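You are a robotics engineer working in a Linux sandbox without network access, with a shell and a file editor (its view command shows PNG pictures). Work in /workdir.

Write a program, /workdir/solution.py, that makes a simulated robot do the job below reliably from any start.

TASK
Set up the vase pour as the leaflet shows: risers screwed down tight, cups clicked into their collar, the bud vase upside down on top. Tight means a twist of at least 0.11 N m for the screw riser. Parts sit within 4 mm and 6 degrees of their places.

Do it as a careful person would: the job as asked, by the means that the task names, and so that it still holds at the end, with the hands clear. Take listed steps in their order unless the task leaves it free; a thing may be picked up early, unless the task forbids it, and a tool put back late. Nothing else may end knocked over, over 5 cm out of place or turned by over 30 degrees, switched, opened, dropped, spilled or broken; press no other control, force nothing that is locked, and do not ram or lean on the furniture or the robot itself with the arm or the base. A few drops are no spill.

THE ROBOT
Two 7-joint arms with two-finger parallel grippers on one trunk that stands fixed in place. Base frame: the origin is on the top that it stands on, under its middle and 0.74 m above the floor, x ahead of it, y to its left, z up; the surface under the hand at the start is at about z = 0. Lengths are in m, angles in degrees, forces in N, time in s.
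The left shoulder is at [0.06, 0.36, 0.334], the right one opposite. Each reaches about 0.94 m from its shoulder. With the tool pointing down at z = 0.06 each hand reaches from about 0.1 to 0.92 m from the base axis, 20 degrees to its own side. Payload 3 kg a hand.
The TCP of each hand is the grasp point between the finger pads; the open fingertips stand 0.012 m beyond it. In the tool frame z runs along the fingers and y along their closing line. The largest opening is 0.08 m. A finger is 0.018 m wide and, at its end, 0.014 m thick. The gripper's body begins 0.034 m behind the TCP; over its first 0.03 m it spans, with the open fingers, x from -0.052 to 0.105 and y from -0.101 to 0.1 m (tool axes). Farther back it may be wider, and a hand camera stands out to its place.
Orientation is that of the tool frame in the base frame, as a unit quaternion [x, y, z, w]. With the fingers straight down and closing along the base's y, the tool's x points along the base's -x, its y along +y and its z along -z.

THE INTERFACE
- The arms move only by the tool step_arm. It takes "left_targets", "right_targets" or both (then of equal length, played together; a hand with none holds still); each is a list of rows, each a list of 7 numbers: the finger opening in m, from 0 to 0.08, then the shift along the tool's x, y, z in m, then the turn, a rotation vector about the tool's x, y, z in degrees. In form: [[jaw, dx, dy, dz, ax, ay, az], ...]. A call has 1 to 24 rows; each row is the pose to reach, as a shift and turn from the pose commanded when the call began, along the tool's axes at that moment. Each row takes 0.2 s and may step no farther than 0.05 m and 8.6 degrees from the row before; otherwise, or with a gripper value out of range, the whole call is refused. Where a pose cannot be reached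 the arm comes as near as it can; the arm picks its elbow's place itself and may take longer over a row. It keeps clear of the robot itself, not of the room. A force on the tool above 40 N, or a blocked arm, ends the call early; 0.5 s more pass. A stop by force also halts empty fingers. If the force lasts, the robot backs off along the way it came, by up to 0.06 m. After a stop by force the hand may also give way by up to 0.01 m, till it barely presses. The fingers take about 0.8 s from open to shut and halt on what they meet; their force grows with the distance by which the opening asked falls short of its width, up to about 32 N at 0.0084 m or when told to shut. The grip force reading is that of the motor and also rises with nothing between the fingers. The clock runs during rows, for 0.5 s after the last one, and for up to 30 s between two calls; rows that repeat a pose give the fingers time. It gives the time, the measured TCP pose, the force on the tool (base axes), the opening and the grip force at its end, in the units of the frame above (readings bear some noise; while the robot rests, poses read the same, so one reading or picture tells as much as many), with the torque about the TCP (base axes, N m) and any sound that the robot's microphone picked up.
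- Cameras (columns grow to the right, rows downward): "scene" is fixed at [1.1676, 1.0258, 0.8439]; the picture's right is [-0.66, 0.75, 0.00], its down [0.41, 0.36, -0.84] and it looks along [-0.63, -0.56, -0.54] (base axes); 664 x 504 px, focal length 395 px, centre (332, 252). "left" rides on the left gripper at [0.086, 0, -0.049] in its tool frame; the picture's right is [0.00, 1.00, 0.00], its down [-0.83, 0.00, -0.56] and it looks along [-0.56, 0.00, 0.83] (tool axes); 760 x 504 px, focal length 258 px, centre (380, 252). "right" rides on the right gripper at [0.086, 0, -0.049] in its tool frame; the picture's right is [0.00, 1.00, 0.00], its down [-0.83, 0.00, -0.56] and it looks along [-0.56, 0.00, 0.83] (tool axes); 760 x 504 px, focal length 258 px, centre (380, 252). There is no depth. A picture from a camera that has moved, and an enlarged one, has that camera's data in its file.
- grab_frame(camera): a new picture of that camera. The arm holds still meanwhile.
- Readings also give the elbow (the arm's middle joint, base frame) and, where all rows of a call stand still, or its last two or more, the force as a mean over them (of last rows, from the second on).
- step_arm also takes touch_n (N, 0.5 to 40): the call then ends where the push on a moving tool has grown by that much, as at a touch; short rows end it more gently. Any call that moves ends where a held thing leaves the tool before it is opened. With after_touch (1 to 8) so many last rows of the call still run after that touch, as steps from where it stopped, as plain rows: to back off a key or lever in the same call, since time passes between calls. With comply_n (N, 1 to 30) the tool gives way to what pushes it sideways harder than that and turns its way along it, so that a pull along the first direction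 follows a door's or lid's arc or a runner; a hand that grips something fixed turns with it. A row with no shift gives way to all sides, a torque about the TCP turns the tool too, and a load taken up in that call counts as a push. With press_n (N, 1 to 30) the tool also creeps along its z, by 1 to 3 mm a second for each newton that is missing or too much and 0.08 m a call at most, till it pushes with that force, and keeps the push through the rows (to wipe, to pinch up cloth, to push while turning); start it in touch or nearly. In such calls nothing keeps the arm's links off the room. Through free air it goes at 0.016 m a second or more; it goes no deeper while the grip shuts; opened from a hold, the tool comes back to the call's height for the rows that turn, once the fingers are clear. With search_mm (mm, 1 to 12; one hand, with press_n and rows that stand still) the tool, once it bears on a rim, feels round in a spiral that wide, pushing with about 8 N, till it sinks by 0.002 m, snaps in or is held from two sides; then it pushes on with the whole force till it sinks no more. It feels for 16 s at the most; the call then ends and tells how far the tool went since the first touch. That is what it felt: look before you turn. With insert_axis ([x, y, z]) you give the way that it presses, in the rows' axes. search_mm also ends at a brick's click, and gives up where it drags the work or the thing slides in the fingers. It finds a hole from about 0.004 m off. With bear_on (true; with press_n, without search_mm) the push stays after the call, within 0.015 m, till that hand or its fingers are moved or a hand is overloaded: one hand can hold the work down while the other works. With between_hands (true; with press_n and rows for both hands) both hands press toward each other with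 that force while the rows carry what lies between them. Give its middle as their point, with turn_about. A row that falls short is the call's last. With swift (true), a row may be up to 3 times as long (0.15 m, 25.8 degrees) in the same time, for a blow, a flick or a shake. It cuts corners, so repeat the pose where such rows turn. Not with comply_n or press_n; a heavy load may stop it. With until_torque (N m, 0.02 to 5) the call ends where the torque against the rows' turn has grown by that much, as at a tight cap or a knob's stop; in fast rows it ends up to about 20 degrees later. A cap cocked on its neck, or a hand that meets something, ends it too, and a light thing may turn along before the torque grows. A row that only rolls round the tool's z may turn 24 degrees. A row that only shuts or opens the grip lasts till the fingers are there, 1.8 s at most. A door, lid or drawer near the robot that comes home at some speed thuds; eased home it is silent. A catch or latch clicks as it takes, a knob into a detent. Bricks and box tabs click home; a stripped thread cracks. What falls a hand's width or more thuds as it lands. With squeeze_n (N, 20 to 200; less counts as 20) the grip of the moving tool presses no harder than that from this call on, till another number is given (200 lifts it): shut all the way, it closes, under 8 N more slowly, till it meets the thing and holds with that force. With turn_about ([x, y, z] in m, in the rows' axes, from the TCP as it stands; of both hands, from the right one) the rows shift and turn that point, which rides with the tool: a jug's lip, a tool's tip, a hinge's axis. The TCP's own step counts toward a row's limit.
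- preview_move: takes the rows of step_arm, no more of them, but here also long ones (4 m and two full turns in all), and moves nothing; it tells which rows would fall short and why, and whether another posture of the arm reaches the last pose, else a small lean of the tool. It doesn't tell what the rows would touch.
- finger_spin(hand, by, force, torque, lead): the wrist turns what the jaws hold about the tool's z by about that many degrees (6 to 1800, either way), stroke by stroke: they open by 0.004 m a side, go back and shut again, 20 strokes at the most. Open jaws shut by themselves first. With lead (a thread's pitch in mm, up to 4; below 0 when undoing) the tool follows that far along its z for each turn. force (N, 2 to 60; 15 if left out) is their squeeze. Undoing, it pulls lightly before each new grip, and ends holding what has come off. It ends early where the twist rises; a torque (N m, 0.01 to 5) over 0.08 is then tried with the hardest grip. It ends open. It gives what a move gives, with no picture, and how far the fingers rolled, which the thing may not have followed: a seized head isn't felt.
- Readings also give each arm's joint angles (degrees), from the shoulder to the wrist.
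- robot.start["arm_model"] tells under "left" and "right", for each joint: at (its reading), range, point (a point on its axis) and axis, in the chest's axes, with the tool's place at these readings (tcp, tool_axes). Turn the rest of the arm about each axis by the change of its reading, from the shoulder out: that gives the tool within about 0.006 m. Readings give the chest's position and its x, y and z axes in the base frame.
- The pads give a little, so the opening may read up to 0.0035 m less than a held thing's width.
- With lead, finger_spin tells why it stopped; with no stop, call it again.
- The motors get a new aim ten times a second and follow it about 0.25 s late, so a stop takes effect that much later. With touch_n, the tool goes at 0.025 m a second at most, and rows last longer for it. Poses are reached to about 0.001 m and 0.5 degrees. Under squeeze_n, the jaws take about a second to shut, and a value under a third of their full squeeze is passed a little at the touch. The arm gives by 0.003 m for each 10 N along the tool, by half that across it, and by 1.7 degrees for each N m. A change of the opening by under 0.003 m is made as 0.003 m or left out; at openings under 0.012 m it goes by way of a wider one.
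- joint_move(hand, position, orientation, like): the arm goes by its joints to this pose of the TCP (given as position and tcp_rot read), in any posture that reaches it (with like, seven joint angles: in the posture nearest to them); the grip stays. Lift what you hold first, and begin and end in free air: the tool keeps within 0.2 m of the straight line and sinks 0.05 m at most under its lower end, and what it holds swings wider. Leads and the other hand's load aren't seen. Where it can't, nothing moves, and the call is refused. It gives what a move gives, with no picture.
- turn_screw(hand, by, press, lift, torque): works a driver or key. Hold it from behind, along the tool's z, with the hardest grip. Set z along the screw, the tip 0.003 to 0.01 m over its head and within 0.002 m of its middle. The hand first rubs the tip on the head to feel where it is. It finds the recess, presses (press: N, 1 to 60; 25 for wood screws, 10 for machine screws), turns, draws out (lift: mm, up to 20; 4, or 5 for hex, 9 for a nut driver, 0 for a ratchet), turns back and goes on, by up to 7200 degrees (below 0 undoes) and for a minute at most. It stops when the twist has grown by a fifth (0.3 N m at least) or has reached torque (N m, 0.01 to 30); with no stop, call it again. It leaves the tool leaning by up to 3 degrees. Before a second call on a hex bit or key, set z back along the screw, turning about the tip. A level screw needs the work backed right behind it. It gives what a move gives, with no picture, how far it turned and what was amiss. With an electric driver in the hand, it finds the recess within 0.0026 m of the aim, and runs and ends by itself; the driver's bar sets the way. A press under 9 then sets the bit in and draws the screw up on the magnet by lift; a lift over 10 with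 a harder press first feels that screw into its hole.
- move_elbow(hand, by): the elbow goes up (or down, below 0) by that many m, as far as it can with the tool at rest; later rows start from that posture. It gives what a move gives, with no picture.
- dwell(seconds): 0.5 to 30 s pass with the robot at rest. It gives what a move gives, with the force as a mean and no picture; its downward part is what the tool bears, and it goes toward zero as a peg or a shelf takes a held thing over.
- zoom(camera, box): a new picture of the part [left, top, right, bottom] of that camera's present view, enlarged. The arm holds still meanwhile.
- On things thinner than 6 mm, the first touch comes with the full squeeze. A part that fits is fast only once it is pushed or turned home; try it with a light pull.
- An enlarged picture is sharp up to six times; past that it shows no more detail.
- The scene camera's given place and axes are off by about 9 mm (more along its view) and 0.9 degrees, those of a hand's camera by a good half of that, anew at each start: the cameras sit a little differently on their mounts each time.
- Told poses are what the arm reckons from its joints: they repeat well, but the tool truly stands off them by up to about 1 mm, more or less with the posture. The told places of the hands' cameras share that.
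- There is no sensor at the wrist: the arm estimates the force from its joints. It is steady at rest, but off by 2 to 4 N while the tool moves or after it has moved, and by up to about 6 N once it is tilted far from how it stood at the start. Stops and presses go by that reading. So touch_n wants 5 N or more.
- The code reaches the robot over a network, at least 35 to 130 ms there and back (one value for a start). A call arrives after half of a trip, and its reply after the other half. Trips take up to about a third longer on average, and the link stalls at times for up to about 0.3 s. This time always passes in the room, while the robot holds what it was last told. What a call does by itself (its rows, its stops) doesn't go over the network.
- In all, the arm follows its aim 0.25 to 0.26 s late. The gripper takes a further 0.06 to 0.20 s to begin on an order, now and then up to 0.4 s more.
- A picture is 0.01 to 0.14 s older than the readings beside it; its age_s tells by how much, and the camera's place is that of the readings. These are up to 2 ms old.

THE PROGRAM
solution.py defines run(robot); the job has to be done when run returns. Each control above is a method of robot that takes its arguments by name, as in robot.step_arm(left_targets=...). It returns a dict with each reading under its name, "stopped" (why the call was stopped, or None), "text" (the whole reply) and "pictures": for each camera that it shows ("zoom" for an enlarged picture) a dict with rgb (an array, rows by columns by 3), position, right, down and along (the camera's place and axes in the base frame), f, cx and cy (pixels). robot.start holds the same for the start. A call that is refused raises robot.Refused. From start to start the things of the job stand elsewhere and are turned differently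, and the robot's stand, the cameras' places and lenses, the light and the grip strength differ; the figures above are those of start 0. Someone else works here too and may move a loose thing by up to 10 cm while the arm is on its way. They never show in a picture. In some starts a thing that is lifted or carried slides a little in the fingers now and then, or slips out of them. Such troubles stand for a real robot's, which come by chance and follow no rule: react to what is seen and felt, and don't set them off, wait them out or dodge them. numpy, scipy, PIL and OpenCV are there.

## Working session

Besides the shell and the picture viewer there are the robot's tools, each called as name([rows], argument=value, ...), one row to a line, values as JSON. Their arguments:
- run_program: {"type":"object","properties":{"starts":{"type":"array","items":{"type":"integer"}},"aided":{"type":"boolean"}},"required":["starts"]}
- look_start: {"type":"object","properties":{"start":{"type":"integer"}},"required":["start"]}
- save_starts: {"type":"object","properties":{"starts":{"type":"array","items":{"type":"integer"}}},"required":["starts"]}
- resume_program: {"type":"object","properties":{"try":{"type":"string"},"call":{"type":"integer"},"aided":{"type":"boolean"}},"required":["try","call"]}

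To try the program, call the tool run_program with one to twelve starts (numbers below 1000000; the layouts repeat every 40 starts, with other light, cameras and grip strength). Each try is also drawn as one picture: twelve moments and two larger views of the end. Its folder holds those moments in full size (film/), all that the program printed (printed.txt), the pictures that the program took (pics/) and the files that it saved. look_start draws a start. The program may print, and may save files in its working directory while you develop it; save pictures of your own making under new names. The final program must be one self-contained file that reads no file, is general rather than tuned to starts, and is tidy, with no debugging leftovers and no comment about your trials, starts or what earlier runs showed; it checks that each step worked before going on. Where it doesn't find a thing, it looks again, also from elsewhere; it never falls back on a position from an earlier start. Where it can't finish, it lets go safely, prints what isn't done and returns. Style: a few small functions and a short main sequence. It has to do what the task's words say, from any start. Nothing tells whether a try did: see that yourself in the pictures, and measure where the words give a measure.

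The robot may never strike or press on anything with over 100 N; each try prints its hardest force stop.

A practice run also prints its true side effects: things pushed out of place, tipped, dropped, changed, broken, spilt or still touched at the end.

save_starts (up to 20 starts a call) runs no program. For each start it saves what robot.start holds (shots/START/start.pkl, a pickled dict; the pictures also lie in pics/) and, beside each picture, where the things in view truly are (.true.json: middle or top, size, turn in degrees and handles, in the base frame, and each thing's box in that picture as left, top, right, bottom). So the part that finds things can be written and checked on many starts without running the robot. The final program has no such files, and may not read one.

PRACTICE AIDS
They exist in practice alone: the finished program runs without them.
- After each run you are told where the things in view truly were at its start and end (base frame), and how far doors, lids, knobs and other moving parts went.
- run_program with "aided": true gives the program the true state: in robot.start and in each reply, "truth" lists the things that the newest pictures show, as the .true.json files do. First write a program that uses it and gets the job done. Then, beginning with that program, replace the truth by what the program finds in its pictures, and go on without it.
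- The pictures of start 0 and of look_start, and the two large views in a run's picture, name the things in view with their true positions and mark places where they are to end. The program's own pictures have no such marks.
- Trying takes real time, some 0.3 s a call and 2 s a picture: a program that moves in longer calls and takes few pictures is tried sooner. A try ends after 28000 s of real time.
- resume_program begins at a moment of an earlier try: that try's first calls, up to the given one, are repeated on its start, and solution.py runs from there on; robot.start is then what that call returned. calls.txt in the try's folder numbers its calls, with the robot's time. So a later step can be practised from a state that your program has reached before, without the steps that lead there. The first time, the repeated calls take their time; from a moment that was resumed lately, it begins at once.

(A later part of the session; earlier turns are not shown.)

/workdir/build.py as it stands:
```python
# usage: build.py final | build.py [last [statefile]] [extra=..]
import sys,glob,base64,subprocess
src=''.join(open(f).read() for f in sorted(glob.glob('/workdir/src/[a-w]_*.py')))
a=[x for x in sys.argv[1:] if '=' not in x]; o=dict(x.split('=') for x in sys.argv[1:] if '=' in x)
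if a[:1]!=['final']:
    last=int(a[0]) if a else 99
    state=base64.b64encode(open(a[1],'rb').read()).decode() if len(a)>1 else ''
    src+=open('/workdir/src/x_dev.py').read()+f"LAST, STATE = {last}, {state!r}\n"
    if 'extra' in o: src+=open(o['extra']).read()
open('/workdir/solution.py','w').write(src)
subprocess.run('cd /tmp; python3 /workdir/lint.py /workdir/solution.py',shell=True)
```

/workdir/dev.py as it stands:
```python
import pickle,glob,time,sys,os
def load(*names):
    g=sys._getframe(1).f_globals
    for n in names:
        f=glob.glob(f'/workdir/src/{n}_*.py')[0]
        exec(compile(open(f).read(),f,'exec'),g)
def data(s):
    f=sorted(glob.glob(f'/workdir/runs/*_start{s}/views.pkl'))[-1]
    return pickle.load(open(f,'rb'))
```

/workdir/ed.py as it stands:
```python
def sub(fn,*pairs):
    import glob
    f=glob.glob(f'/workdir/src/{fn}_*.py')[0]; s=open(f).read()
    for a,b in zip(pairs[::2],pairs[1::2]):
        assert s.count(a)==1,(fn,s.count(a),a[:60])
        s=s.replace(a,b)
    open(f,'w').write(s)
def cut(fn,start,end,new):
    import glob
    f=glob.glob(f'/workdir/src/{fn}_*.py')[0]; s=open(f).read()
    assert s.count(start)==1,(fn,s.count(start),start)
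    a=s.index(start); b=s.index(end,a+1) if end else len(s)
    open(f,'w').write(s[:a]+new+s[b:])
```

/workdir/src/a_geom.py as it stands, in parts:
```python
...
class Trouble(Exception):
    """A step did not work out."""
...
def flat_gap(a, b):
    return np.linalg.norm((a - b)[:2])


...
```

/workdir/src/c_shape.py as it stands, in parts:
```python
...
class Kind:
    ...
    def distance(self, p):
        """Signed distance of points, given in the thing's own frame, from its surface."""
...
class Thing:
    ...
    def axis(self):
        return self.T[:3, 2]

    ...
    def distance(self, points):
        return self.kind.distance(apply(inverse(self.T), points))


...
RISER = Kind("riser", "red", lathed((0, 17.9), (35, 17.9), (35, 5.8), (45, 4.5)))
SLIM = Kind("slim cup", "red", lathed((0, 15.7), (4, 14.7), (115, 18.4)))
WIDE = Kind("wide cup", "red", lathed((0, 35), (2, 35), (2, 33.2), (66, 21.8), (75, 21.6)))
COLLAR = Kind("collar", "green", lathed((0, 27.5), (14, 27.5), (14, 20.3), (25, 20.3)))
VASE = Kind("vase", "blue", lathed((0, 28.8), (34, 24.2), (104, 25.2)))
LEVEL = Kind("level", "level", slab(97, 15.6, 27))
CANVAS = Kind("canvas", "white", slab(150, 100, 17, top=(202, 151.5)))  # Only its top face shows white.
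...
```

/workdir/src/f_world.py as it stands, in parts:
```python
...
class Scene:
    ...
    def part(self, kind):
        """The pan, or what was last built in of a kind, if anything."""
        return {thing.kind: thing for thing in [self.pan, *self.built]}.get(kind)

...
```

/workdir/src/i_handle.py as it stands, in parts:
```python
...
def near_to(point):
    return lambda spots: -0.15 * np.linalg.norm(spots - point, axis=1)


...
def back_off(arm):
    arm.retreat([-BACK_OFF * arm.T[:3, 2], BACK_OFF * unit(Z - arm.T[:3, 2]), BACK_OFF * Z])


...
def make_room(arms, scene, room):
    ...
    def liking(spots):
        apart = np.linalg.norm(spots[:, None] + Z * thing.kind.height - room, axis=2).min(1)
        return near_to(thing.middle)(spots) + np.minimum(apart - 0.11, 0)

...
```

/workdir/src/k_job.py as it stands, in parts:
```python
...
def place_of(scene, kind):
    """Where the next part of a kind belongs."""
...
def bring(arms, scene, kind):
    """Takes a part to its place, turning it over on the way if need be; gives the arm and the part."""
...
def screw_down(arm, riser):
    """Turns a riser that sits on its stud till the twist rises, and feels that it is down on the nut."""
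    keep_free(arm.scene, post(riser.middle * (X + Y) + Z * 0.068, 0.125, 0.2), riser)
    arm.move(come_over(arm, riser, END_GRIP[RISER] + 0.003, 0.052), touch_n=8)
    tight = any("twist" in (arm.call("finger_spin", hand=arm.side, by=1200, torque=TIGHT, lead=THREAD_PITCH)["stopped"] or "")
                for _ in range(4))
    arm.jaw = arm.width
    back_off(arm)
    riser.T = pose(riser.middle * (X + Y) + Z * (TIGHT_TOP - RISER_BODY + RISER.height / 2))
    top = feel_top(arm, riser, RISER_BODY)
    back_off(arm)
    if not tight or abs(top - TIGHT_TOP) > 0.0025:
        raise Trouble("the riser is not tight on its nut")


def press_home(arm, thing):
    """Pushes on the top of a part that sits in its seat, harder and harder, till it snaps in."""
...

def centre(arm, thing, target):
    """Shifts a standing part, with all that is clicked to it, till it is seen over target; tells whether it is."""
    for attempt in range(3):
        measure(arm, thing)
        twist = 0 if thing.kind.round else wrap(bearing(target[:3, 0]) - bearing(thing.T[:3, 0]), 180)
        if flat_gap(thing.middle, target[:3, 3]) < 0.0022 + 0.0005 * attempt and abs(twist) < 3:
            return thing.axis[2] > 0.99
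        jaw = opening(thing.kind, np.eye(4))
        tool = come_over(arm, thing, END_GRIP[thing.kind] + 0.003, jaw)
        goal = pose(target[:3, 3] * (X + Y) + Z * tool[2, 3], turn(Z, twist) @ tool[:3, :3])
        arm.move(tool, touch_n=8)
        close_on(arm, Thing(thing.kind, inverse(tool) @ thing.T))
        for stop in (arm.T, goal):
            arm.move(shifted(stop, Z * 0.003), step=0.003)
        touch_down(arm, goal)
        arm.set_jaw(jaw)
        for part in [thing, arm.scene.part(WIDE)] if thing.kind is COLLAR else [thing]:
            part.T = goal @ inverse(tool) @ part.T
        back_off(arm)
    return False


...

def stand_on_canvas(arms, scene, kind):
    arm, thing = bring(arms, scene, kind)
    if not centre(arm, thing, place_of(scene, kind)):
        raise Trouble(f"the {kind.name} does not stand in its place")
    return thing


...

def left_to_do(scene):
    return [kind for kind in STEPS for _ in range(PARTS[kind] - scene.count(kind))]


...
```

```bash
cd /workdir; for s in 1 9 11; do echo == $s; awk '/ carry /{f=1} f' runs/024_start$s/log.txt | grep -v "joint_move" | cut -c1-230 | tail -42; done
```

```text
== 1
44|80 carry 0.115 turn 105 [('[439.0 266.5 51.2]', 5, -0.09), ('[554.4 420.8 34.7]', 15, -0.26)]
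48|96    step_arm  l [561.8 430.3 94.0] w80.0 F[0.5, -1.1, 0.1]  
53|103    step_arm {'touch_n': 8} r [431.5 257.2 51.0] w80.0 F[-0.2, -1.6, -0.5]  
54|106    step_arm {'touch_n': 8} l [561.2 430.9 34.9] w80.0 F[0.3, -2.2, -0.7]  
55|109    step_arm  r [436.7 263.6 50.6] w80.0 F[1.0, -1.9, -1.0] l [556.8 424.4 35.4] w80.0 F[0.9, -1.0, 0.2]  
56|110    dwell {'seconds': 0.5}  
57|111    step_arm  r [436.4 264.9 50.5] w80.0 F[1.1, -1.5, -0.7] l [555.0 422.6 35.7] w80.0 F[1.2, -1.0, -0.5]  
58|112    dwell {'seconds': 0.5}  
59|113    step_arm  r [438.3 266.4 49.6] w80.0 F[-1.2, -3.3, 0.0] l [554.0 421.8 35.7] w80.0 F[1.6, 1.8, -1.0]  
60|114    dwell {'seconds': 0.5}  
61|115    step_arm  r [438.6 266.9 49.6] w80.0 F[-2.4, -6.1, -1.0] l [553.9 421.7 35.7] w80.0 F[2.5, 4.8, -0.9]  
62|116    dwell {'seconds': 0.5}  
63|117    step_arm  r [438.9 267.4 49.4] w80.0 F[-5.7, -10.5, 2.5] l [553.4 422.3 36.6] w80.0 F[7.1, 9.1, -0.4]  
64|118    dwell {'seconds': 0.5}  
67|119    dwell {'seconds': 0.5}  
67|119 clamped canvas [496.8 345.1 44.0] tilt 0.5 yaw 87.9 | err [0.8 0.1 -1.0] tilt 0 yaw 88.0 [-5.7, -10.4, 2.4] [7.1, 9.1, -0.3]
68|125    step_arm  r [505.2 87.1 118.8] w80.0 F[3.9, -12.5, 0.0] l [447.3 270.8 105.1] w80.0 F[-2.6, 9.7, -2.3]  
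69|129    step_arm  r [546.0 -10.0 78.8] w80.0 F[9.7, -3.7, -0.3] l [367.7 61.0 62.1] w80.0 F[-8.4, 1.9, -1.8]  
70|130    step_arm  r [547.3 -9.2 80.2] w80.0 F[10.8, -4.2, -1.2] l [368.7 61.1 65.5] w80.0 F[-9.7, 3.6, -2.5]  
70|130 True True
73|132    dwell {'seconds': 0.5}  
73|132 above canvas [457.5 26.5 73.9] tilt 0.2 yaw -167.2 | err [-0.5 -0.5 -2.1] tilt 2 yaw -167.0 [10.5, -4.2, -1.2] [-9.7, 3.4, -2.3]
74|137    step_arm  r [498.3 109.5 120.4] w80.0 F[3.6, -9.2, -1.6] l [462.8 296.5 106.2] w80.0 F[-3.4, 7.3, -2.2]  
75|142    step_arm  r [441.5 267.9 68.2] w80.0 F[-1.9, -9.3, -1.0] l [553.2 421.1 54.2] w80.0 F[1.1, 7.2, -0.7]  
75|142 True
78|143    dwell {'seconds': 0.5}  
78|143 back canvas [498.2 344.7 62.6] tilt 0.9 yaw 88.2 | err [-0.8 -0.3 -3.4] tilt 3 yaw 88.0 [-1.9, -9.5, -1.0] [0.9, 7.4, -0.6]
79|146    step_arm {'touch_n': 5} r [442.6 267.8 50.5] w80.0 F[1.1, -3.2, -0.1] l [553.0 421.8 37.0] w80.0 F[-0.2, 1.4, -1.1] ["stopped in row 11 (right hand): the force on the tool changed by as much as was asked; the commanded p
80|147    step_arm {'touch_n': 5} r [442.6 267.5 45.8] w80.0 F[0.1, -3.0, -0.7] l [552.9 421.9 32.0] w80.0 F[-0.7, 0.8, -2.0]  
83|148    dwell {'seconds': 0.5}  
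83|148 down canvas [498.6 344.9 40.2] tilt 0.9 yaw 88.7 | err [-1.4 -0.1 -5.8] tilt 2 yaw 89.0 [0.1, -2.8, -0.5] [-0.7, 0.6, -1.8]
84|151    step_arm  r [432.7 253.8 46.6] w80.0 F[0.8, -1.4, -1.5] l [562.8 434.8 31.3] w80.0 F[-0.8, -1.6, -0.9]  
85|152    dwell {'seconds': 0.5}  
86|153    step_arm  r [432.8 253.4 106.6] w80.0 F[0.3, -2.5, -0.9]  
87|155    step_arm  l [562.9 435.4 91.4] w80.0 F[-0.8, -0.9, -0.9]  
87|155 END cpu 34
== 9
60|115 hold vase d 0.0 [0.0 0.0 0.0] rot 0 TRUE slide [0.4 0.7 -0.5] off [0.2 -0.3 -0.8] tilt 0
61|118    step_arm  l [404.1 365.6 99.4] w54.5 F[2.0, 0.5, -0.4]  
62|121    step_arm {'touch_n': 5} l [405.4 365.2 79.2] w54.3 F[1.4, 0.8, 2.5] ["stopped in row 13 (left hand): the force on the tool changed by as much as was asked; the commanded pose now lies on the row's line, as far along as t
63|122    step_arm {'touch_n': 5} l [405.3 365.2 79.1] w54.3 F[1.2, 0.6, 1.8] ["stopped in row 3 (left hand): the force on the tool changed by as much as was asked; the commanded pose now lies on the row's line, as far along as th
63|122 lowered, above goal -0.9
64|123    step_arm  l [405.3 365.2 79.1] w71.3 F[1.6, 0.7, 1.4]  
65|125    step_arm  l [405.1 365.4 139.6] w71.3 F[-0.1, 0.4, 0.9]  
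65|125 carry 0.09 turn 83 [('[583.4 273.6 34.7]', 15, -0.26), ('[686.1 434.8 34.7]', 15, -0.26)]
67|132    step_arm  l [419.9 460.4 340.4] w79.9 F[1.2, 1.7, -0.7]  
74|144    step_arm {'touch_n': 8} r [577.3 263.2 34.8] w79.9 F[1.1, 1.0, 0.4]  
75|146    step_arm {'touch_n': 8} l [693.0 444.5 34.5] w79.9 F[0.7, 1.2, 1.9]  
76|148    step_arm  r [581.1 269.6 34.8] w79.9 F[0.4, -0.1, 0.5] l [688.1 437.9 34.2] w79.9 F[1.1, 1.6, 1.7]  
77|149    dwell {'seconds': 0.5}  
78|150    step_arm  r [583.0 270.8 33.9] w79.9 F[0.3, -0.1, 0.3] l [687.4 435.8 34.9] w79.9 F[1.1, 1.4, 1.8]  
79|151    dwell {'seconds': 0.5}  
80|152    step_arm  r [583.6 272.9 34.3] w79.9 F[0.1, -2.6, 0.5] l [686.8 435.3 34.5] w79.9 F[1.3, 3.9, 1.6]  
81|154    dwell {'seconds': 0.5}  
82|155    step_arm  r [584.2 273.8 33.7] w79.9 F[-3.4, -7.3, 1.5] l [686.3 435.9 35.5] w79.9 F[4.0, 8.1, 1.2]  
83|156    dwell {'seconds': 0.5}  
84|157    step_arm  r [584.9 274.3 33.8] w79.9 F[-5.5, -10.4, 1.7] l [686.4 436.4 35.8] w79.9 F[6.2, 12.0, 1.0]  
85|158    dwell {'seconds': 0.5}  
88|159    dwell {'seconds': 0.5}  
88|159 clamped canvas [636.1 355.0 44.2] tilt 0.2 yaw 92.2 | err [0.1 0.0 -0.8] tilt 1 yaw 92.0 [-5.7, -10.4, 1.5] [6.2, 12.1, 0.9]
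89|165    step_arm  r [649.3 50.6 79.5] w79.9 F[5.8, -8.3, 0.9] l [563.0 220.7 78.4] w79.9 F[-4.1, 9.8, 0.9]  
90|168    step_arm  r [667.1 -12.0 64.7] w79.9 F[8.1, -5.1, 1.5] l [520.4 108.6 60.4] w79.9 F[-8.7, 6.6, 0.8]  
91|168    step_arm  r [669.3 -9.4 66.3] w79.9 F[7.9, -5.1, 0.4] l [522.0 110.1 62.4] w79.9 F[-9.3, 5.8, 0.7]  
91|168 True True
94|170    dwell {'seconds': 0.5}  
94|170 above canvas [595.8 50.5 73.8] tilt 0.2 yaw 175.2 | err [0.8 -0.5 -3.2] tilt 2 yaw 176.0 [7.7, -5.4, 1.3] [-8.9, 6.1, 0.5]
95|175    step_arm  r [603.6 198.9 80.0] w79.9 F[-0.5, -7.6, 0.1] l [649.6 382.7 81.2] w79.9 F[-0.5, 10.1, 1.3]  
96|178    step_arm  r [585.5 275.3 52.5] w79.9 F[-2.0, -7.4, -1.7] l [684.8 436.7 53.6] w79.9 F[2.6, 9.4, 1.1]  
96|178 True
99|179    dwell {'seconds': 0.5}  
99|179 back canvas [635.4 355.8 62.6] tilt 0.4 yaw 92.6 | err [0.4 0.8 -4.4] tilt 1 yaw 93.0 [-2.0, -7.4, -1.8] [2.7, 9.4, 1.3]
100|182    step_arm {'touch_n': 5} r [585.7 275.9 30.7] w79.9 F[-2.2, -8.5, 1.1] l [685.0 436.8 32.2] w79.9 F[3.3, 9.3, 0.9]  
103|183    dwell {'seconds': 0.5}  
103|183 down canvas [635.6 356.2 41.0] tilt 0.2 yaw 92.6 | err [0.6 0.2 -4.0] tilt 1 yaw 93.0 [-2.0, -8.6, 1.1] [3.2, 9.2, 0.8]
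104|186    step_arm  r [576.3 263.7 31.3] w79.9 F[0.8, 0.3, -1.9] l [693.2 446.7 30.9] w79.9 F[-0.4, 0.6, 1.8]  
105|187    dwell {'seconds': 0.5}  
106|188    step_arm  r [576.2 263.4 91.3] w79.9 F[1.0, 1.2, -1.0]  
107|190    step_arm  l [693.4 447.1 91.3] w79.9 F[-1.0, 1.1, 0.2]  
107|190 END cpu 48
== 11
44|80 carry 0.09 turn -1 [('[497.3 176.9 51.4]', 5, 0.09), ('[608.2 335.9 37.0]', 25, -0.42)]
52|99    step_arm {'touch_n': 8} r [490.2 167.2 51.5] w80.0 F[-0.4, 0.0, 0.2]  
53|102    step_arm {'touch_n': 8} l [614.7 345.7 37.2] w80.0 F[-1.1, -0.4, 1.9]  
54|103    step_arm  r [494.6 173.9 51.4] w80.0 F[-0.9, 0.4, -1.1] l [610.7 339.7 37.8] w80.0 F[-0.7, 0.0, 0.2]  
55|104    dwell {'seconds': 0.5}  
56|105    step_arm  r [496.1 174.9 51.6] w80.0 F[-1.0, 0.4, -0.9] l [609.3 338.0 37.5] w80.0 F[-0.5, 0.5, 0.5]  
57|106    dwell {'seconds': 0.5}  
58|107    step_arm  r [497.5 176.5 50.8] w80.0 F[-1.3, -1.1, -1.4] l [608.3 336.6 38.0] w80.0 F[-0.2, 2.6, -0.3]  
59|108    dwell {'seconds': 0.5}  
60|109    step_arm  r [497.4 177.3 50.6] w80.0 F[-3.1, -5.0, -0.3] l [608.2 337.2 38.2] w80.0 F[2.2, 5.6, -1.0]  
61|110    dwell {'seconds': 0.5}  
62|111    step_arm  r [498.5 177.6 50.6] w80.0 F[-6.4, -8.5, 1.5] l [608.5 337.3 39.1] w80.0 F[4.3, 9.0, -1.2]  
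63|112    dwell {'seconds': 0.5}  
66|114    dwell {'seconds': 0.5}  
66|114 clamped canvas [553.8 257.3 45.0] tilt 0.4 yaw 89.8 | err [0.8 0.3 -0.0] tilt 1 yaw 90.0 [-6.2, -8.3, 1.3] [4.4, 9.0, -1.2]
67|119    step_arm  r [460.7 -53.4 93.3] w80.0 F[-3.4, -8.3, -2.6] l [572.6 104.2 80.8] w80.0 F[2.8, 10.1, -1.0]  
68|121    step_arm  r [446.8 -134.2 77.6] w80.0 F[-3.0, -8.3, -0.8] l [559.8 23.0 64.2] w80.0 F[1.0, 7.6, -0.5]  
69|122    step_arm  r [448.8 -132.5 80.0] w80.0 F[-3.8, -8.5, -1.8] l [561.3 24.9 67.5] w80.0 F[1.1, 7.2, -2.3]  
69|122 True True
72|123    dwell {'seconds': 0.5}  
72|123 above canvas [505.3 -54.0 73.7] tilt 0.2 yaw 88.8 | err [0.3 0.0 -1.3] tilt 0 yaw 89.0 [-3.8, -8.6, -1.9] [1.2, 7.2, -2.4]
73|129    step_arm  r [487.7 119.5 97.0] w80.0 F[-3.8, -9.7, -2.1] l [597.4 278.0 87.3] w80.0 F[2.8, 7.7, -2.7]  
74|131    step_arm  r [497.1 177.4 70.8] w80.0 F[-3.5, -7.4, 0.2] l [605.8 336.5 60.7] w80.0 F[2.1, 7.9, -1.8]  
74|131 True
77|132    dwell {'seconds': 0.5}  
77|132 back canvas [551.8 256.7 65.6] tilt 0.2 yaw 90.1 | err [0.8 -0.3 -1.4] tilt 2 yaw 90.0 [-3.5, -7.4, 0.1] [2.1, 7.7, -1.7]
78|135    step_arm {'touch_n': 5} r [497.7 177.9 50.0] w80.0 F[-1.8, -3.6, -0.5] l [606.6 337.2 39.0] w80.0 F[0.4, 2.3, -1.5] ["stopped in row 13 (right hand): the force on the tool changed by as much as was asked; the commanded p
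79|137    step_arm {'touch_n': 5} r [498.2 178.9 48.2] w80.0 F[-1.1, -2.2, -1.0] l [606.7 337.8 36.1] w80.0 F[0.4, 2.8, -1.5] ["stopped in row 2 (right hand): the force on the tool changed by as much as was asked; the commanded po
80|138    step_arm {'touch_n': 5} r [498.0 178.9 48.0] w80.0 F[-1.2, -2.5, -1.0] l [606.3 337.8 35.6] w80.0 F[0.2, 2.8, -1.7] ["stopped in row 1 (right hand): the force on the tool changed by as much as was asked; the commanded po
83|139    dwell {'seconds': 0.5}  
83|139 down canvas [552.4 258.2 42.0] tilt 0.3 yaw 90.1 | err [0.4 -0.8 -4.0] tilt 1 yaw 90.0 [-1.2, -4.0, -0.7] [0.4, 4.7, -2.0]
84|141    step_arm  r [488.6 166.0 49.4] w80.0 F[0.4, 0.3, -1.2] l [615.9 350.4 34.6] w80.0 F[-1.5, -0.7, -1.3]  
85|142    dwell {'seconds': 0.5}  
86|144    step_arm  r [488.5 165.7 108.5] w80.0 F[-0.6, 0.3, -1.3]  
87|145    step_arm  l [615.5 350.6 94.5] w80.0 F[-0.7, 0.5, -0.6]  
87|145 END cpu 29
```

```bash
cd /workdir && grep -E "STEP|PRINT|refit (wide|collar|slim|vase|level|canvas)|top at|lowered|hold " runs/023_start2/log.txt | awk '/STEP 6/{f=1} f' | cut -c1-190 | head -90
```

```text
458|1369 === STEP 6 level cpu 80
466|1378 refit level [625.8 -173.7 23.3] tilt 0.0 yaw 77.1 | err [-0.2 0.3 0.3] tilt 0 yaw 77.0 sup 0.86 moved [0.1 0.3 0.8]
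474|1388 hold level d 0.0 [0.0 0.0 0.0] rot 0 TRUE slide [0.5 0.5 0.3] off [0.5 -0.0 0.0] tilt 0
478|1396 hold level d 0.0 [0.0 0.0 0.0] rot 0 TRUE slide [-0.4 0.1 -0.6] off [0.1 0.0 -0.5] tilt 0
481|1402 lowered, above goal 0.2
488|1410 refit level [485.1 50.4 78.7] tilt 0.0 yaw 92.7 | err [-0.9 -0.6 -0.3] tilt 0 yaw 93.0 sup 0.92 moved [-0.5 -0.3 -0.0]
488|1410 === STEP 7 wide cup cpu 83
500|1427 refit wide cup [482.9 414.8 47.4] tilt 0.0 yaw -136.9 | err [-2.1 -0.2 0.4] tilt 0 yaw -171.0 sup 0.93 moved [-0.5 -0.2 -0.2]
507|1436 hold wide cup d 0.0 [0.0 0.0 0.0] rot 0 TRUE slide [0.6 0.1 0.6] off [-1.4 -0.0 -0.8] tilt 0
512|1447 hold wide cup d 0.0 [0.0 0.0 0.0] rot 0 TRUE slide [-0.3 -0.3 0.2] off [-1.8 -0.3 -0.6] tilt 0
515|1453 lowered, above goal -1.2
521|1459 refit wide cup [564.0 53.9 102.7] tilt 0.0 yaw 75.2 | err [-1.0 0.9 0.7] tilt 0 yaw 175.0 sup 0.89 moved [0.2 -0.4 1.4]
521|1459 === STEP 8 collar cpu 87
527|1468 refit wide cup [564.8 53.3 102.4] tilt 0.0 yaw -139.3 | err [-0.2 0.3 0.4] tilt 0 yaw 175.0 sup 0.90 moved [0.8 -0.6 -0.4]
532|1476 refit collar [535.1 -243.5 20.5] tilt 0.0 yaw -162.9 | err [0.1 -0.5 -1.5] tilt 0 yaw 6.0 sup 0.87 moved [0.5 0.1 -0.5]
542|1491 hold collar d 0.0 [0.0 0.0 0.0] rot 0 TRUE slide [1.1 0.3 0.4] off [0.5 0.0 -0.4] tilt 0
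547|1502 hold collar d 0.0 [0.0 0.0 0.0] rot 0 TRUE slide [-0.3 -0.2 -0.3] off [0.2 -0.2 -0.7] tilt 0
550|1509 lowered, above goal -0.7
557|1521 top at 156.4
568|1533 PRINT Setback: the wide cup has moved
568|1533 === STEP 8 collar cpu 90
583|1555 refit vase [367.5 303.8 53.9] tilt 180.0 yaw 175.0 | err [-1.5 -0.2 1.9] tilt 0 yaw -143.0 sup 0.77 moved [0.2 0.0 0.2]
583|1555 refit slim cup [510.0 -180.7 67.3] tilt 0.0 yaw 150.2 | err [-1.0 -0.7 0.3] tilt 0 yaw 95.0 sup 0.71 moved [0.0 -0.1 -0.6]
583|1555 refit collar [563.9 54.1 143.1] tilt 0.0 yaw 143.8 | err [-1.1 0.1 1.1] tilt 0 yaw -13.0 sup 0.88 moved [-0.9 0.8 -0.4]
583|1555 refit canvas [561.8 50.3 64.0] tilt 0.0 yaw -177.5 | err [-5.2 -4.7 7.0] tilt 0 yaw -177.0 sup 0.25 moved [-2.9 -3.1 6.7]
583|1555 refit level [484.4 51.5 79.9] tilt 0.0 yaw 92.6 | err [-1.6 0.5 0.9] tilt 0 yaw 93.0 sup 0.79 moved [0.6 1.0 1.2]
583|1555 refit wide cup [564.4 54.5 102.8] tilt 0.0 yaw 156.3 | err [-0.6 0.5 0.8] tilt 0 yaw 175.0 sup 0.61 moved [-0.4 0.7 0.5]
587|1560 refit wide cup [565.4 54.4 100.2] tilt 0.0 yaw -104.0 | err [0.4 0.4 -1.8] tilt 0 yaw 175.0 sup 0.52 moved [0.6 0.6 -2.2]
591|1564 refit collar [565.2 54.1 141.7] tilt 0.0 yaw -124.1 | err [0.2 0.1 -0.3] tilt 0 yaw -13.0 sup 0.92 moved [1.3 -0.0 -1.3]
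596|1574 top at 155.0
610|1589 refit collar [566.2 54.5 142.0] tilt 0.0 yaw -107.8 | err [-0.8 0.5 0.0] tilt 0 yaw -13.0 sup 0.92 moved [0.8 0.1 -1.5]
610|1589 === STEP 9 slim cup cpu 92
614|1593 PRINT Setback: the wide cup has moved
614|1593 === STEP 9 slim cup cpu 92
629|1615 refit vase [367.4 303.5 53.8] tilt 180.0 yaw -168.7 | err [-1.6 -0.5 1.8] tilt 0 yaw -143.0 sup 0.79 moved [-0.1 -0.4 -0.1]
629|1615 refit slim cup [510.0 -180.5 68.0] tilt 0.0 yaw 133.2 | err [-1.0 -0.5 1.0] tilt 0 yaw 95.0 sup 0.71 moved [-0.0 0.2 0.7]
629|1615 refit canvas [562.1 50.1 63.7] tilt 0.0 yaw -177.6 | err [-4.9 -4.9 6.7] tilt 0 yaw -177.0 sup 0.25 moved [-3.2 -4.5 6.5]
629|1615 refit level [484.7 51.5 80.1] tilt 0.0 yaw 92.6 | err [-1.3 0.5 1.1] tilt 0 yaw 93.0 sup 0.80 moved [0.8 1.1 1.4]
629|1615 refit wide cup [565.5 54.9 103.1] tilt 0.0 yaw 143.4 | err [-1.5 0.9 1.1] tilt 0 yaw 175.0 sup 0.61 moved [0.1 0.6 2.9]
629|1615 refit collar [565.3 54.5 143.1] tilt 0.0 yaw 106.5 | err [-1.7 0.5 1.1] tilt 0 yaw -13.0 sup 0.88 moved [-0.9 0.1 1.1]
633|1621 refit collar [566.3 54.6 142.1] tilt 0.0 yaw -101.3 | err [-0.7 0.6 0.1] tilt 0 yaw -13.0 sup 0.92 moved [0.1 0.2 0.0]
637|1625 refit slim cup [510.8 -180.5 68.1] tilt 0.0 yaw 125.0 | err [-0.2 -0.5 1.1] tilt 0 yaw 95.0 sup 0.84 moved [0.9 0.0 0.1]
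645|1636 hold slim cup d 0.0 [0.0 0.0 0.0] rot 0 TRUE slide [0.0 -0.1 1.0] off [-0.6 -0.1 0.8] tilt 0
649|1646 hold slim cup d 0.0 [0.0 0.0 0.0] rot 0 TRUE slide [0.3 -0.2 0.1] off [-0.3 -0.3 0.9] tilt 0
652|1654 lowered, above goal 0.0
659|1664 top at 259.3
665|1671 === STEP 10 vase cpu 97
674|1683 refit collar [565.6 54.9 143.2] tilt 0.0 yaw -112.5 | err [-1.4 0.9 1.2] tilt 0 yaw -13.0 sup 0.69 moved [-0.7 0.3 1.1]
680|1691 refit vase [367.4 303.9 52.2] tilt 180.0 yaw -162.0 | err [-1.6 -0.1 0.2] tilt 0 yaw -143.0 sup 0.80 moved [-0.0 0.5 -1.7]
689|1703 hold vase d 0.0 [0.0 0.0 0.0] rot 0 TRUE slide [-0.1 0.0 0.3] off [-0.8 0.2 -0.1] tilt 0
694|1716 hold vase d 0.0 [0.0 0.0 0.0] rot 0 TRUE slide [0.5 -0.2 0.3] off [-0.3 0.0 0.3] tilt 180
699|1733 lowered, above goal -0.1
708|1745 PRINT Setback: the wide cup has moved
708|1745 === STEP 10 vase cpu 102
725|1769 refit vase [564.4 55.3 213.7] tilt 0.0 yaw -127.9 | err [-1.6 0.3 -0.3] tilt 180 yaw -68.0 sup 0.85 moved [-1.6 0.6 -0.2]
725|1769 refit canvas [561.4 56.0 63.8] tilt 0.0 yaw -178.4 | err [-5.6 1.0 6.8] tilt 0 yaw -177.0 sup 0.21 moved [-7.4 0.6 6.6]
725|1769 refit level [484.8 51.7 80.0] tilt 0.0 yaw 92.6 | err [-1.2 0.7 1.0] tilt 0 yaw 93.0 sup 0.69 moved [1.0 1.1 1.3]
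725|1769 refit wide cup [565.6 55.0 102.7] tilt 0.0 yaw -152.9 | err [-1.4 1.0 0.7] tilt 0 yaw 175.0 sup 0.61 moved [0.1 0.5 2.5]
725|1769 refit collar [565.6 54.2 142.9] tilt 0.0 yaw -151.9 | err [-1.4 0.2 0.9] tilt 0 yaw -13.0 sup 0.53 moved [0.0 -0.9 -0.3]
725|1769 refit slim cup [584.5 91.4 239.1] tilt 0.0 yaw -3.8 | err [17.5 37.4 38.1] tilt 0 yaw 81.0 sup 0.08 moved [18.2 36.6 37.1]
742|1793 refit vase [564.5 55.5 214.8] tilt 0.0 yaw -25.4 | err [-1.5 0.5 0.8] tilt 180 yaw -68.0 sup 0.80 moved [0.1 0.2 1.1]
742|1793 refit canvas [565.6 57.4 58.9] tilt 0.0 yaw -176.9 | err [-1.4 2.4 1.9] tilt 0 yaw -177.0 sup 0.13 moved [-3.4 2.6 1.7]
742|1793 refit level [484.9 51.0 79.7] tilt 0.0 yaw 92.7 | err [-1.1 0.0 0.7] tilt 0 yaw 93.0 sup 0.81 moved [0.9 1.0 1.0]
742|1793 refit wide cup [565.9 54.9 103.0] tilt 0.0 yaw 107.5 | err [-1.1 0.9 1.0] tilt 0 yaw 175.0 sup 0.39 moved [0.3 1.0 2.8]
742|1793 refit collar [565.8 54.7 143.2] tilt 0.0 yaw 119.7 | err [-1.2 0.7 1.2] tilt 0 yaw -13.0 sup 0.42 moved [0.0 0.1 0.0]
752|1810 refit vase [564.1 54.7 213.4] tilt 0.0 yaw -47.2 | err [-1.9 -0.3 -0.6] tilt 180 yaw -68.0 sup 0.85 moved [-0.3 -0.8 -1.4]
752|1810 refit canvas [509.5 59.2 30.6] tilt 2.6 yaw 93.2 | err [-57.5 4.2 -26.4] tilt 0 yaw -177.0 sup 0.56 moved [0.3 3.8 3.6]
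752|1810 refit level [484.5 51.1 78.6] tilt 3.7 yaw 92.7 | err [-1.5 0.1 -0.4] tilt 0 yaw 93.0 sup 0.85 moved [0.5 0.9 -0.1]
752|1810 refit wide cup [565.9 54.8 102.5] tilt 0.0 yaw 175.0 | err [-1.1 0.8 0.5] tilt 0 yaw 175.0 sup 0.60 moved [0.3 0.5 2.3]
752|1810 refit collar [565.8 54.0 142.3] tilt 0.0 yaw 79.5 | err [-1.2 0.0 0.3] tilt 0 yaw -13.0 sup 0.60 moved [0.1 -0.9 -0.9]
759|1822 PRINT Setback: the collar has moved
759|1822 === STEP 8 canvas cpu 113
776|1841 refit vase [564.5 55.4 214.6] tilt 0.0 yaw -81.6 | err [-1.5 0.4 0.6] tilt 180 yaw -68.0 sup 0.79 moved [0.4 0.7 1.2]
776|1841 refit canvas [506.9 56.0 19.1] tilt 0.0 yaw 93.0 | err [-60.1 1.0 -37.9] tilt 0 yaw -177.0 sup 0.39 moved [-2.6 -3.1 -11.4]
776|1841 refit level [484.8 49.8 78.8] tilt 0.0 yaw 92.8 | err [-1.2 -1.2 -0.2] tilt 0 yaw 93.0 sup 0.82 moved [1.1 0.0 0.0]
776|1841 refit wide cup [565.7 55.0 103.0] tilt 0.0 yaw -1.9 | err [-1.3 1.0 1.0] tilt 0 yaw 175.0 sup 0.40 moved [0.4 1.1 2.8]
776|1841 refit collar [565.6 54.7 143.1] tilt 0.0 yaw 104.3 | err [-1.4 0.7 1.1] tilt 0 yaw -13.0 sup 0.42 moved [0.1 0.2 -0.1]
786|1856 refit vase [564.4 54.5 213.3] tilt 0.0 yaw -45.1 | err [-1.6 -0.5 -0.7] tilt 180 yaw -68.0 sup 0.84 moved [-0.1 -0.9 -1.2]
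786|1856 refit canvas [509.4 59.2 30.8] tilt 2.4 yaw 93.4 | err [-57.6 4.2 -26.2] tilt 0 yaw -177.0 sup 0.58 moved [0.7 4.2 4.5]
786|1856 refit level [484.6 51.6 80.0] tilt 3.6 yaw 92.9 | err [-1.4 0.6 1.0] tilt 0 yaw 93.0 sup 0.83 moved [0.9 1.5 1.3]
786|1856 refit wide cup [565.6 54.7 102.8] tilt 0.0 yaw 171.0 | err [-1.4 0.7 0.8] tilt 0 yaw 175.0 sup 0.61 moved [0.3 0.5 2.6]
786|1856 refit collar [565.7 54.2 142.8] tilt 0.0 yaw 55.8 | err [-1.3 0.2 0.8] tilt 0 yaw -13.0 sup 0.59 moved [0.2 -0.6 -0.4]
801|1879 refit vase [564.5 55.6 214.1] tilt 0.0 yaw -128.4 | err [-1.5 0.6 0.1] tilt 180 yaw -68.0 sup 0.85 moved [0.1 1.2 0.8]
801|1879 refit canvas [506.0 57.3 24.3] tilt 9.5 yaw 93.9 | err [-61.0 2.3 -32.7] tilt 0 yaw -177.0 sup 0.42 moved [-3.4 -2.0 -6.6]
801|1879 refit level [484.9 52.0 80.4] tilt 0.0 yaw 92.5 | err [-1.1 1.0 1.4] tilt 0 yaw 93.0 sup 0.68 moved [1.0 1.5 1.7]
801|1879 refit wide cup [565.7 55.1 102.9] tilt 0.0 yaw -154.7 | err [-1.3 1.1 0.9] tilt 0 yaw 175.0 sup 0.60 moved [0.2 0.8 2.7]
801|1879 refit collar [565.7 54.2 143.0] tilt 0.0 yaw -172.0 | err [-1.3 0.2 1.0] tilt 0 yaw -13.0 sup 0.52 moved [0.1 -0.8 -0.1]
807|1891 PRINT Setback: the collar has moved
807|1891 === STEP 8 canvas cpu 126
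824|1911 refit vase [564.4 55.3 214.8] tilt 0.0 yaw -72.2 | err [-1.6 0.3 0.8] tilt 180 yaw -68.0 sup 0.76 moved [-0.1 -0.3 0.6]
```

```bash
cd /workdir && cat ed.py && python3 - <<'E'
from ed import *
sub('k','''def centre(arm, thing, target):
    """Shifts a standing part, with all that is clicked to it, till it is seen over target; tells whether it is."""
    for attempt in range(3):''','''def centre(arm, thing, target, clicked=()):
    """Shifts a standing part, with the parts that are clicked to it, till it is seen upright over target."""
    for attempt in range(3):''',
'''        if flat_gap(thing.middle, target[:3, 3]) < 0.0022 + 0.0005 * attempt and abs(twist) < 3:
            return thing.axis[2] > 0.99
''','''        if thing.axis[2] < 0.99:
            break
        if flat_gap(thing.middle, target[:3, 3]) < 0.0022 + 0.0005 * attempt and abs(twist) < 3:
            return thing
''',
'''        for part in [thing, arm.scene.part(WIDE)] if thing.kind is COLLAR else [thing]:''','''        for part in (thing, *clicked):''',
'''        back_off(arm)
    return False
''','''        back_off(arm)
    raise Trouble(f"the {thing.kind.name} does not stand in its place")
''')
cut('k','def stand_on_canvas','def left_to_do','''def stand(arms, scene, kind):
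    arm, thing = bring(arms, scene, kind)
    return centre(arm, thing, place_of(scene, kind))


def click_on(arms, scene, kind):
    arm, thing = bring(arms, scene, kind)
    press_home(arm, thing)
    thing.T = place_of(scene, kind)
    return centre(arm, thing, place_of(scene, WIDE), [part for part in scene.built if part.kind in (WIDE, COLLAR)])


STEPS = {RISER: fit_riser, CANVAS: fit_canvas, LEVEL: stand, WIDE: stand, COLLAR: click_on, SLIM: click_on, VASE: stand}


''')
sub('i','''        return near_to(thing.middle)(spots) + np.minimum(apart - 0.11, 0)''','''        return near_to(thing.middle)(spots) + np.minimum(apart - max(0.11, thing.distance(room).min() + 0.07), 0)''')
E
sed -n '/^def centre/,/^def left_to_do/p' src/k_job.py; python3 mock.py 15 16 3 | uniq -c; python3 build.py
```

```text
def sub(fn,*pairs):
    import glob
    f=glob.glob(f'/workdir/src/{fn}_*.py')[0]; s=open(f).read()
    for a,b in zip(pairs[::2],pairs[1::2]):
        assert s.count(a)==1,(fn,s.count(a),a[:60])
        s=s.replace(a,b)
    open(f,'w').write(s)
def cut(fn,start,end,new):
    import glob
    f=glob.glob(f'/workdir/src/{fn}_*.py')[0]; s=open(f).read()
    assert s.count(start)==1,(fn,s.count(start),start)
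    a=s.index(start); b=s.index(end,a+1) if end else len(s)
    open(f,'w').write(s[:a]+new+s[b:])
def centre(arm, thing, target, clicked=()):
    """Shifts a standing part, with the parts that are clicked to it, till it is seen upright over target."""
    for attempt in range(3):
        measure(arm, thing)
        twist = 0 if thing.kind.round else wrap(bearing(target[:3, 0]) - bearing(thing.T[:3, 0]), 180)
        if thing.axis[2] < 0.99:
            break
        if flat_gap(thing.middle, target[:3, 3]) < 0.0022 + 0.0005 * attempt and abs(twist) < 3:
            return thing
        jaw = opening(thing.kind, np.eye(4))
        tool = come_over(arm, thing, END_GRIP[thing.kind] + 0.003, jaw)
        goal = pose(target[:3, 3] * (X + Y) + Z * tool[2, 3], turn(Z, twist) @ tool[:3, :3])
        arm.move(tool, touch_n=8)
        close_on(arm, Thing(thing.kind, inverse(tool) @ thing.T))
        for stop in (arm.T, goal):
            arm.move(shifted(stop, Z * 0.003), step=0.003)
        touch_down(arm, goal)
        arm.set_jaw(jaw)
        for part in (thing, *clicked):
            part.T = goal @ inverse(tool) @ part.T
        back_off(arm)
    raise Trouble(f"the {thing.kind.name} does not stand in its place")


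def fit_riser(arms, scene, kind):
    arm, riser = bring(arms, scene, kind)
    screw_down(arm, riser)
    return riser


def fit_canvas(arms, scene, kind):
    canvas = choose(scene, kind)
    for _ in range(4):
        measure(arm_for(arms, scene.pan.middle), scene.pan)
        measure(arm_for(arms, canvas.middle), canvas)
        if in_place(scene, canvas, 0.0035, 2.5, 0.004):
            return canvas
        keep_free(scene, Thing(kind, place_of(scene, kind)), canvas)
        lay_canvas(arms, canvas, place_of(scene, kind))
    raise Trouble("the canvas does not lie flat on the risers")


def stand(arms, scene, kind):
    arm, thing = bring(arms, scene, kind)
    return centre(arm, thing, place_of(scene, kind))


def click_on(arms, scene, kind):
    arm, thing = bring(arms, scene, kind)
    press_home(arm, thing)
    thing.T = place_of(scene, kind)
    return centre(arm, thing, place_of(scene, WIDE), [part for part in scene.built if part.kind in (WIDE, COLLAR)])


STEPS = {RISER: fit_riser, CANVAS: fit_canvas, LEVEL: stand, WIDE: stand, COLLAR: click_on, SLIM: click_on, VASE: stand}


def left_to_do(scene):
      3 Setback: no room to handle the riser
      1    carry 0.09 turn 2 [([0.59, 0.16], 15, 'out'), ([0.7, 0.32], 25, 'out')] t 5
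      1 15 sim 1278 s, calls 333, pics 122, cpu 30 built 10
      3 Setback: no room to handle the riser
      1    carry 0.09 turn 77 [([0.6, 0.15], 5, 'out'), ([0.7, 0.31], 15, 'out')] t 4
      1 16 sim 1365 s, calls 374, pics 146, cpu 35 built 10
      1 Setback: no room to handle the riser
      1 Setback: no room to carry the canvas
      1    carry 0.09 turn 1 [([0.57, 0.28], 15, 'out'), ([0.68, 0.43], 25, 'out')] t 6
      1 3 sim 1285 s, calls 335, pics 128, cpu 51 built 10
unused: []
```

run_program(starts=[0,3,4,6], aided=true)

```text
start 0: the program ran to its end; ended at 1634 s after 596 calls; force stops 0; side effects: none; picture: runs/025_start0/film.png
truly, at the start (base frame, m): drip pan middle [0.529, 0.01, 0.014], turned -153.0 degrees; white canvas middle [0.583, 0.303, 0.045], turned 88.0 degrees; pocket level middle [0.6, -0.212, 0.023], turned -173.0 degrees; wide cup middle [0.395, 0.333, 0.047], turned -55.0 degrees; bud vase middle [0.377, 0.509, 0.027], turned -168.0 degrees; screw riser middle [0.679, -0.376, 0.026], turned -74.0 degrees; screw riser middle [0.662, -0.277, 0.026], turned 133.0 degrees; screw riser middle [0.571, -0.392, 0.026], turned 23.0 degrees; screw riser middle [0.591, -0.274, 0.026], turned 149.0 degrees; cup collar middle [0.472, -0.364, 0.022], turned 97.0 degrees; slim cup middle [0.511, -0.241, 0.026], turned 176.0 degrees; parts board middle [0.54, -0.295, 0.005], turned 97.0 degrees; parts board middle [0.533, 0.305, 0.025], turned 88.0 degrees; paint-stained t-shirt middle [0.29, -0.535, 0.054], its own corners (two of the hem, then the upper outer ends) [[0.269, -0.629, 0.002], [0.273, -0.592, 0.001], [0.368, -0.634, 0.021], [0.306, -0.63, 0.002]], the middle of its top edge [0.289, -0.486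, 0.099], 12% lying open
truly, at the end (base frame, m): drip pan middle [0.523, 0.001, 0.014], turned -158.0 degrees; white canvas middle [0.522, 0.001, 0.057], turned -157.0 degrees; pocket level middle [0.596, 0.031, 0.079], turned 112.0 degrees; wide cup middle [0.522, 0.002, 0.102], turned -66.0 degrees; bud vase middle [0.523, 0.004, 0.214], turned 120.0 degrees; screw riser middle [0.568, 0.06, 0.035], turned -153.0 degrees; screw riser middle [0.449, 0.012, 0.035], turned -90.0 degrees; screw riser middle [0.596, -0.011, 0.035], turned 171.0 degrees; screw riser middle [0.477, -0.059, 0.035], turned 130.0 degrees; cup collar middle [0.522, 0.002, 0.142], turned 112.0 degrees; slim cup middle [0.522, 0.002, 0.201], turned 101.0 degrees; paint-stained t-shirt middle [0.29, -0.535, 0.054], its own corners (two of the hem, then the upper outer ends) [[0.269, -0.629, 0.002], [0.273, -0.592, 0.001], [0.368, -0.634, 0.021], [0.306, -0.63, 0.002]], the middle of its top edge [0.289, -0.486, 0.099], 12% lying open; parts board middle [0.533, 0.305, 0.025], turned 88.0 degrees; parts board middle [0.54, -0.295, 0.005], turned 97.0 degrees
Setback: the level is no longer in the fingers
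Setback: the right hand was held up
Setback: the slim cup is no longer in the fingers

start 3: the program ran to its end; ended at 1772 s after 692 calls; force stops 0; side effects: none; picture: runs/025_start3/film.png
truly, at the start (base frame, m): drip pan middle [0.56, 0.06, 0.014], turned 90.0 degrees; white canvas middle [0.625, 0.354, 0.045], turned 89.0 degrees; pocket level middle [0.703, -0.217, 0.023], turned 128.0 degrees; wide cup middle [0.458, 0.293, 0.047], turned 174.0 degrees; bud vase middle [0.332, 0.343, 0.028], turned -166.0 degrees; screw riser middle [0.648, -0.109, 0.021], turned 173.0 degrees; screw riser middle [0.562, -0.228, 0.026], turned 45.0 degrees; screw riser middle [0.624, -0.244, 0.026], turned -103.0 degrees; screw riser middle [0.7, -0.315, 0.026], turned 8.0 degrees; cup collar middle [0.534, -0.309, 0.022], turned 96.0 degrees; slim cup middle [0.55, -0.143, 0.026], turned 47.0 degrees; parts board middle [0.575, 0.355, 0.025], turned 89.0 degrees; parts board middle [0.601, -0.241, 0.005], turned 96.0 degrees; leaflet middle [0.267, -0.043, 0.133], turned 80.0 degrees; paint-stained t-shirt middle [0.34, -0.485, 0.054], its own corners (two of the hem, then the upper outer ends) [[0.319, -0.579, 0.002], [0.323, -0.542, 0.001], [0.418, -0.583, 0.021], [0.356, -0.58, 0.002]], the middle of its top edge [0.339, -0.436, 0.099], 12% lying open
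truly, at the end (base frame, m): drip pan middle [0.56, 0.058, 0.014], turned 87.0 degrees; white canvas middle [0.56, 0.059, 0.057], turned 87.0 degrees; pocket level middle [0.555, -0.021, 0.079], turned 176.0 degrees; wide cup middle [0.56, 0.057, 0.102], turned 159.0 degrees; bud vase middle [0.561, 0.057, 0.214], turned -102.0 degrees; screw riser middle [0.518, -0.004, 0.035], turned 151.0 degrees; screw riser middle [0.602, 0.119, 0.035], turned -149.0 degrees; screw riser middle [0.525, 0.124, 0.035], turned -127.0 degrees; screw riser middle [0.594, -0.009, 0.035], turned 57.0 degrees; cup collar middle [0.56, 0.057, 0.142], turned 112.0 degrees; slim cup middle [0.56, 0.057, 0.201], turned -179.0 degrees; paint-stained t-shirt middle [0.34, -0.485, 0.054], its own corners (two of the hem, then the upper outer ends) [[0.319, -0.579, 0.002], [0.323, -0.542, 0.001], [0.418, -0.583, 0.021], [0.356, -0.58, 0.002]], the middle of its top edge [0.339, -0.436, 0.099], 12% lying open; parts board middle [0.575, 0.355, 0.025], turned 89.0 degrees; parts board middle [0.602, -0.241, 0.005], turned 96.0 degrees
Setback: no room to handle the riser
Setback: the riser is no longer in the fingers
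Setback: the riser has slid in the fingers
Setback: the riser has slid in the fingers
Setback: the riser has slid in the fingers
Setback: no room to carry the canvas

start 4: the program ran to its end; ended at 1665 s after 631 calls; force stops 0; side effects: none; picture: runs/025_start4/film.png
truly, at the start (base frame, m): drip pan middle [0.546, 0.072, 0.014], turned 94.0 degrees; white canvas middle [0.639, 0.385, 0.045], turned 93.0 degrees; pocket level middle [0.694, -0.209, 0.023], turned 18.0 degrees; wide cup middle [0.377, 0.446, 0.038], turned 143.0 degrees; bud vase middle [0.455, 0.306, 0.061], turned -67.0 degrees; screw riser middle [0.695, -0.283, 0.026], turned 120.0 degrees; screw riser middle [0.634, -0.303, 0.026], turned 149.0 degrees; screw riser middle [0.56, -0.235, 0.026], turned 163.0 degrees; screw riser middle [0.598, -0.089, 0.017], turned -72.0 degrees; cup collar middle [0.671, -0.13, 0.022], turned 17.0 degrees; slim cup middle [0.539, -0.164, 0.026], turned -123.0 degrees; parts board middle [0.583, -0.241, 0.005], turned 106.0 degrees; parts board middle [0.589, 0.383, 0.025], turned 93.0 degrees; paint-stained t-shirt middle [0.34, -0.485, 0.054], its own corners (two of the hem, then the upper outer ends) [[0.319, -0.579, 0.002], [0.323, -0.542, 0.001], [0.418, -0.584, 0.021], [0.356, -0.58, 0.002]], the middle of its top edge [0.339, -0.436, 0.099], 12% lying open; leaflet middle [0.237, 0.014, 0.133], turned 95.0 degrees
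truly, at the end (base frame, m): drip pan middle [0.547, 0.065, 0.014], turned 91.0 degrees; white canvas middle [0.546, 0.065, 0.057], turned 91.0 degrees; pocket level middle [0.548, -0.014, 0.079], turned 1.0 degrees; wide cup middle [0.545, 0.062, 0.102], turned 148.0 degrees; bud vase middle [0.547, 0.064, 0.214], turned 163.0 degrees; screw riser middle [0.584, 0.13, 0.035], turned 60.0 degrees; screw riser middle [0.509, 0.001, 0.035], turned -124.0 degrees; screw riser middle [0.507, 0.129, 0.035], turned -161.0 degrees; screw riser middle [0.586, 0.002, 0.035], turned 99.0 degrees; cup collar middle [0.545, 0.062, 0.142], turned 14.0 degrees; slim cup middle [0.545, 0.062, 0.201], turned -151.0 degrees; paint-stained t-shirt middle [0.34, -0.485, 0.054], its own corners (two of the hem, then the upper outer ends) [[0.319, -0.579, 0.002], [0.323, -0.542, 0.001], [0.418, -0.584, 0.021], [0.356, -0.58, 0.002]], the middle of its top edge [0.339, -0.436, 0.099], 12% lying open; parts board middle [0.589, 0.383, 0.025], turned 93.0 degrees; parts board middle [0.583, -0.241, 0.005], turned 106.0 degrees
Setback: no room to handle the riser
Setback: the riser has moved
Setback: no room to carry the canvas
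Setback: the vase has moved
Setback: the right hand was held up
Setback: the collar is no longer in the fingers

start 6: the program ran to its end; ended at 1476 s after 552 calls; force stops 0; side effects: none; picture: runs/025_start6/film.png
truly, at the start (base frame, m): drip pan middle [0.571, -0.049, 0.014], turned -6.0 degrees; white canvas middle [0.646, 0.263, 0.045], turned 100.0 degrees; pocket level middle [0.557, -0.222, 0.023], turned -23.0 degrees; wide cup middle [0.483, 0.173, 0.047], turned 154.0 degrees; bud vase middle [0.363, 0.297, 0.028], turned 100.0 degrees; screw riser middle [0.658, -0.394, 0.026], turned 165.0 degrees; screw riser middle [0.697, -0.255, 0.026], turned -147.0 degrees; screw riser middle [0.626, -0.308, 0.026], turned -175.0 degrees; screw riser middle [0.698, -0.336, 0.026], turned 131.0 degrees; cup collar middle [0.566, -0.417, 0.022], turned -4.0 degrees; slim cup middle [0.55, -0.277, 0.026], turned 49.0 degrees; parts board middle [0.596, 0.254, 0.025], turned 100.0 degrees; parts board middle [0.588, -0.333, 0.005], turned 75.0 degrees; paint-stained t-shirt middle [0.34, -0.585, 0.054], its own corners (two of the hem, then the upper outer ends) [[0.319, -0.679, 0.002], [0.323, -0.642, 0.001], [0.418, -0.683, 0.021], [0.356, -0.68, 0.002]], the middle of its top edge [0.339, -0.536, 0.099], 12% lying open; leaflet middle [0.242, -0.034, 0.133], turned 109.0 degrees
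truly, at the end (base frame, m): drip pan middle [0.568, -0.054, 0.014], turned -10.0 degrees; white canvas middle [0.567, -0.053, 0.057], turned 170.0 degrees; pocket level middle [0.557, -0.222, 0.023], turned -23.0 degrees; wide cup middle [0.483, 0.173, 0.047], turned 154.0 degrees; bud vase middle [0.363, 0.297, 0.028], turned 100.0 degrees; screw riser middle [0.624, -0.103, 0.035], turned 58.0 degrees; screw riser middle [0.498, -0.081, 0.035], turned -108.0 degrees; screw riser middle [0.637, -0.027, 0.035], turned 138.0 degrees; screw riser middle [0.511, -0.005, 0.035], turned 43.0 degrees; cup collar middle [0.69, -0.385, 0.022], turned 5.0 degrees; slim cup middle [0.51, -0.324, 0.026], turned -90.0 degrees; paint-stained t-shirt middle [0.34, -0.585, 0.054], its own corners (two of the hem, then the upper outer ends) [[0.319, -0.679, 0.002], [0.323, -0.642, 0.001], [0.418, -0.683, 0.021], [0.356, -0.68, 0.002]], the middle of its top edge [0.339, -0.536, 0.099], 12% lying open; parts board middle [0.596, 0.254, 0.025], turned 100.0 degrees; parts board middle [0.588, -0.333, 0.005], turned 75.0 degrees
Setback: no room to handle the riser
Setback: no room to handle the level
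Setback: no room to handle the level
Setback: no room to handle the level
Setback: no room to handle the level
Setback: no room to handle the level
Setback: no room to handle the level
Setback: the collar is no longer in the fingers
Setback: no room to handle the level
Setback: no room to handle the level
Not done: level, wide cup, collar, slim cup, vase
```

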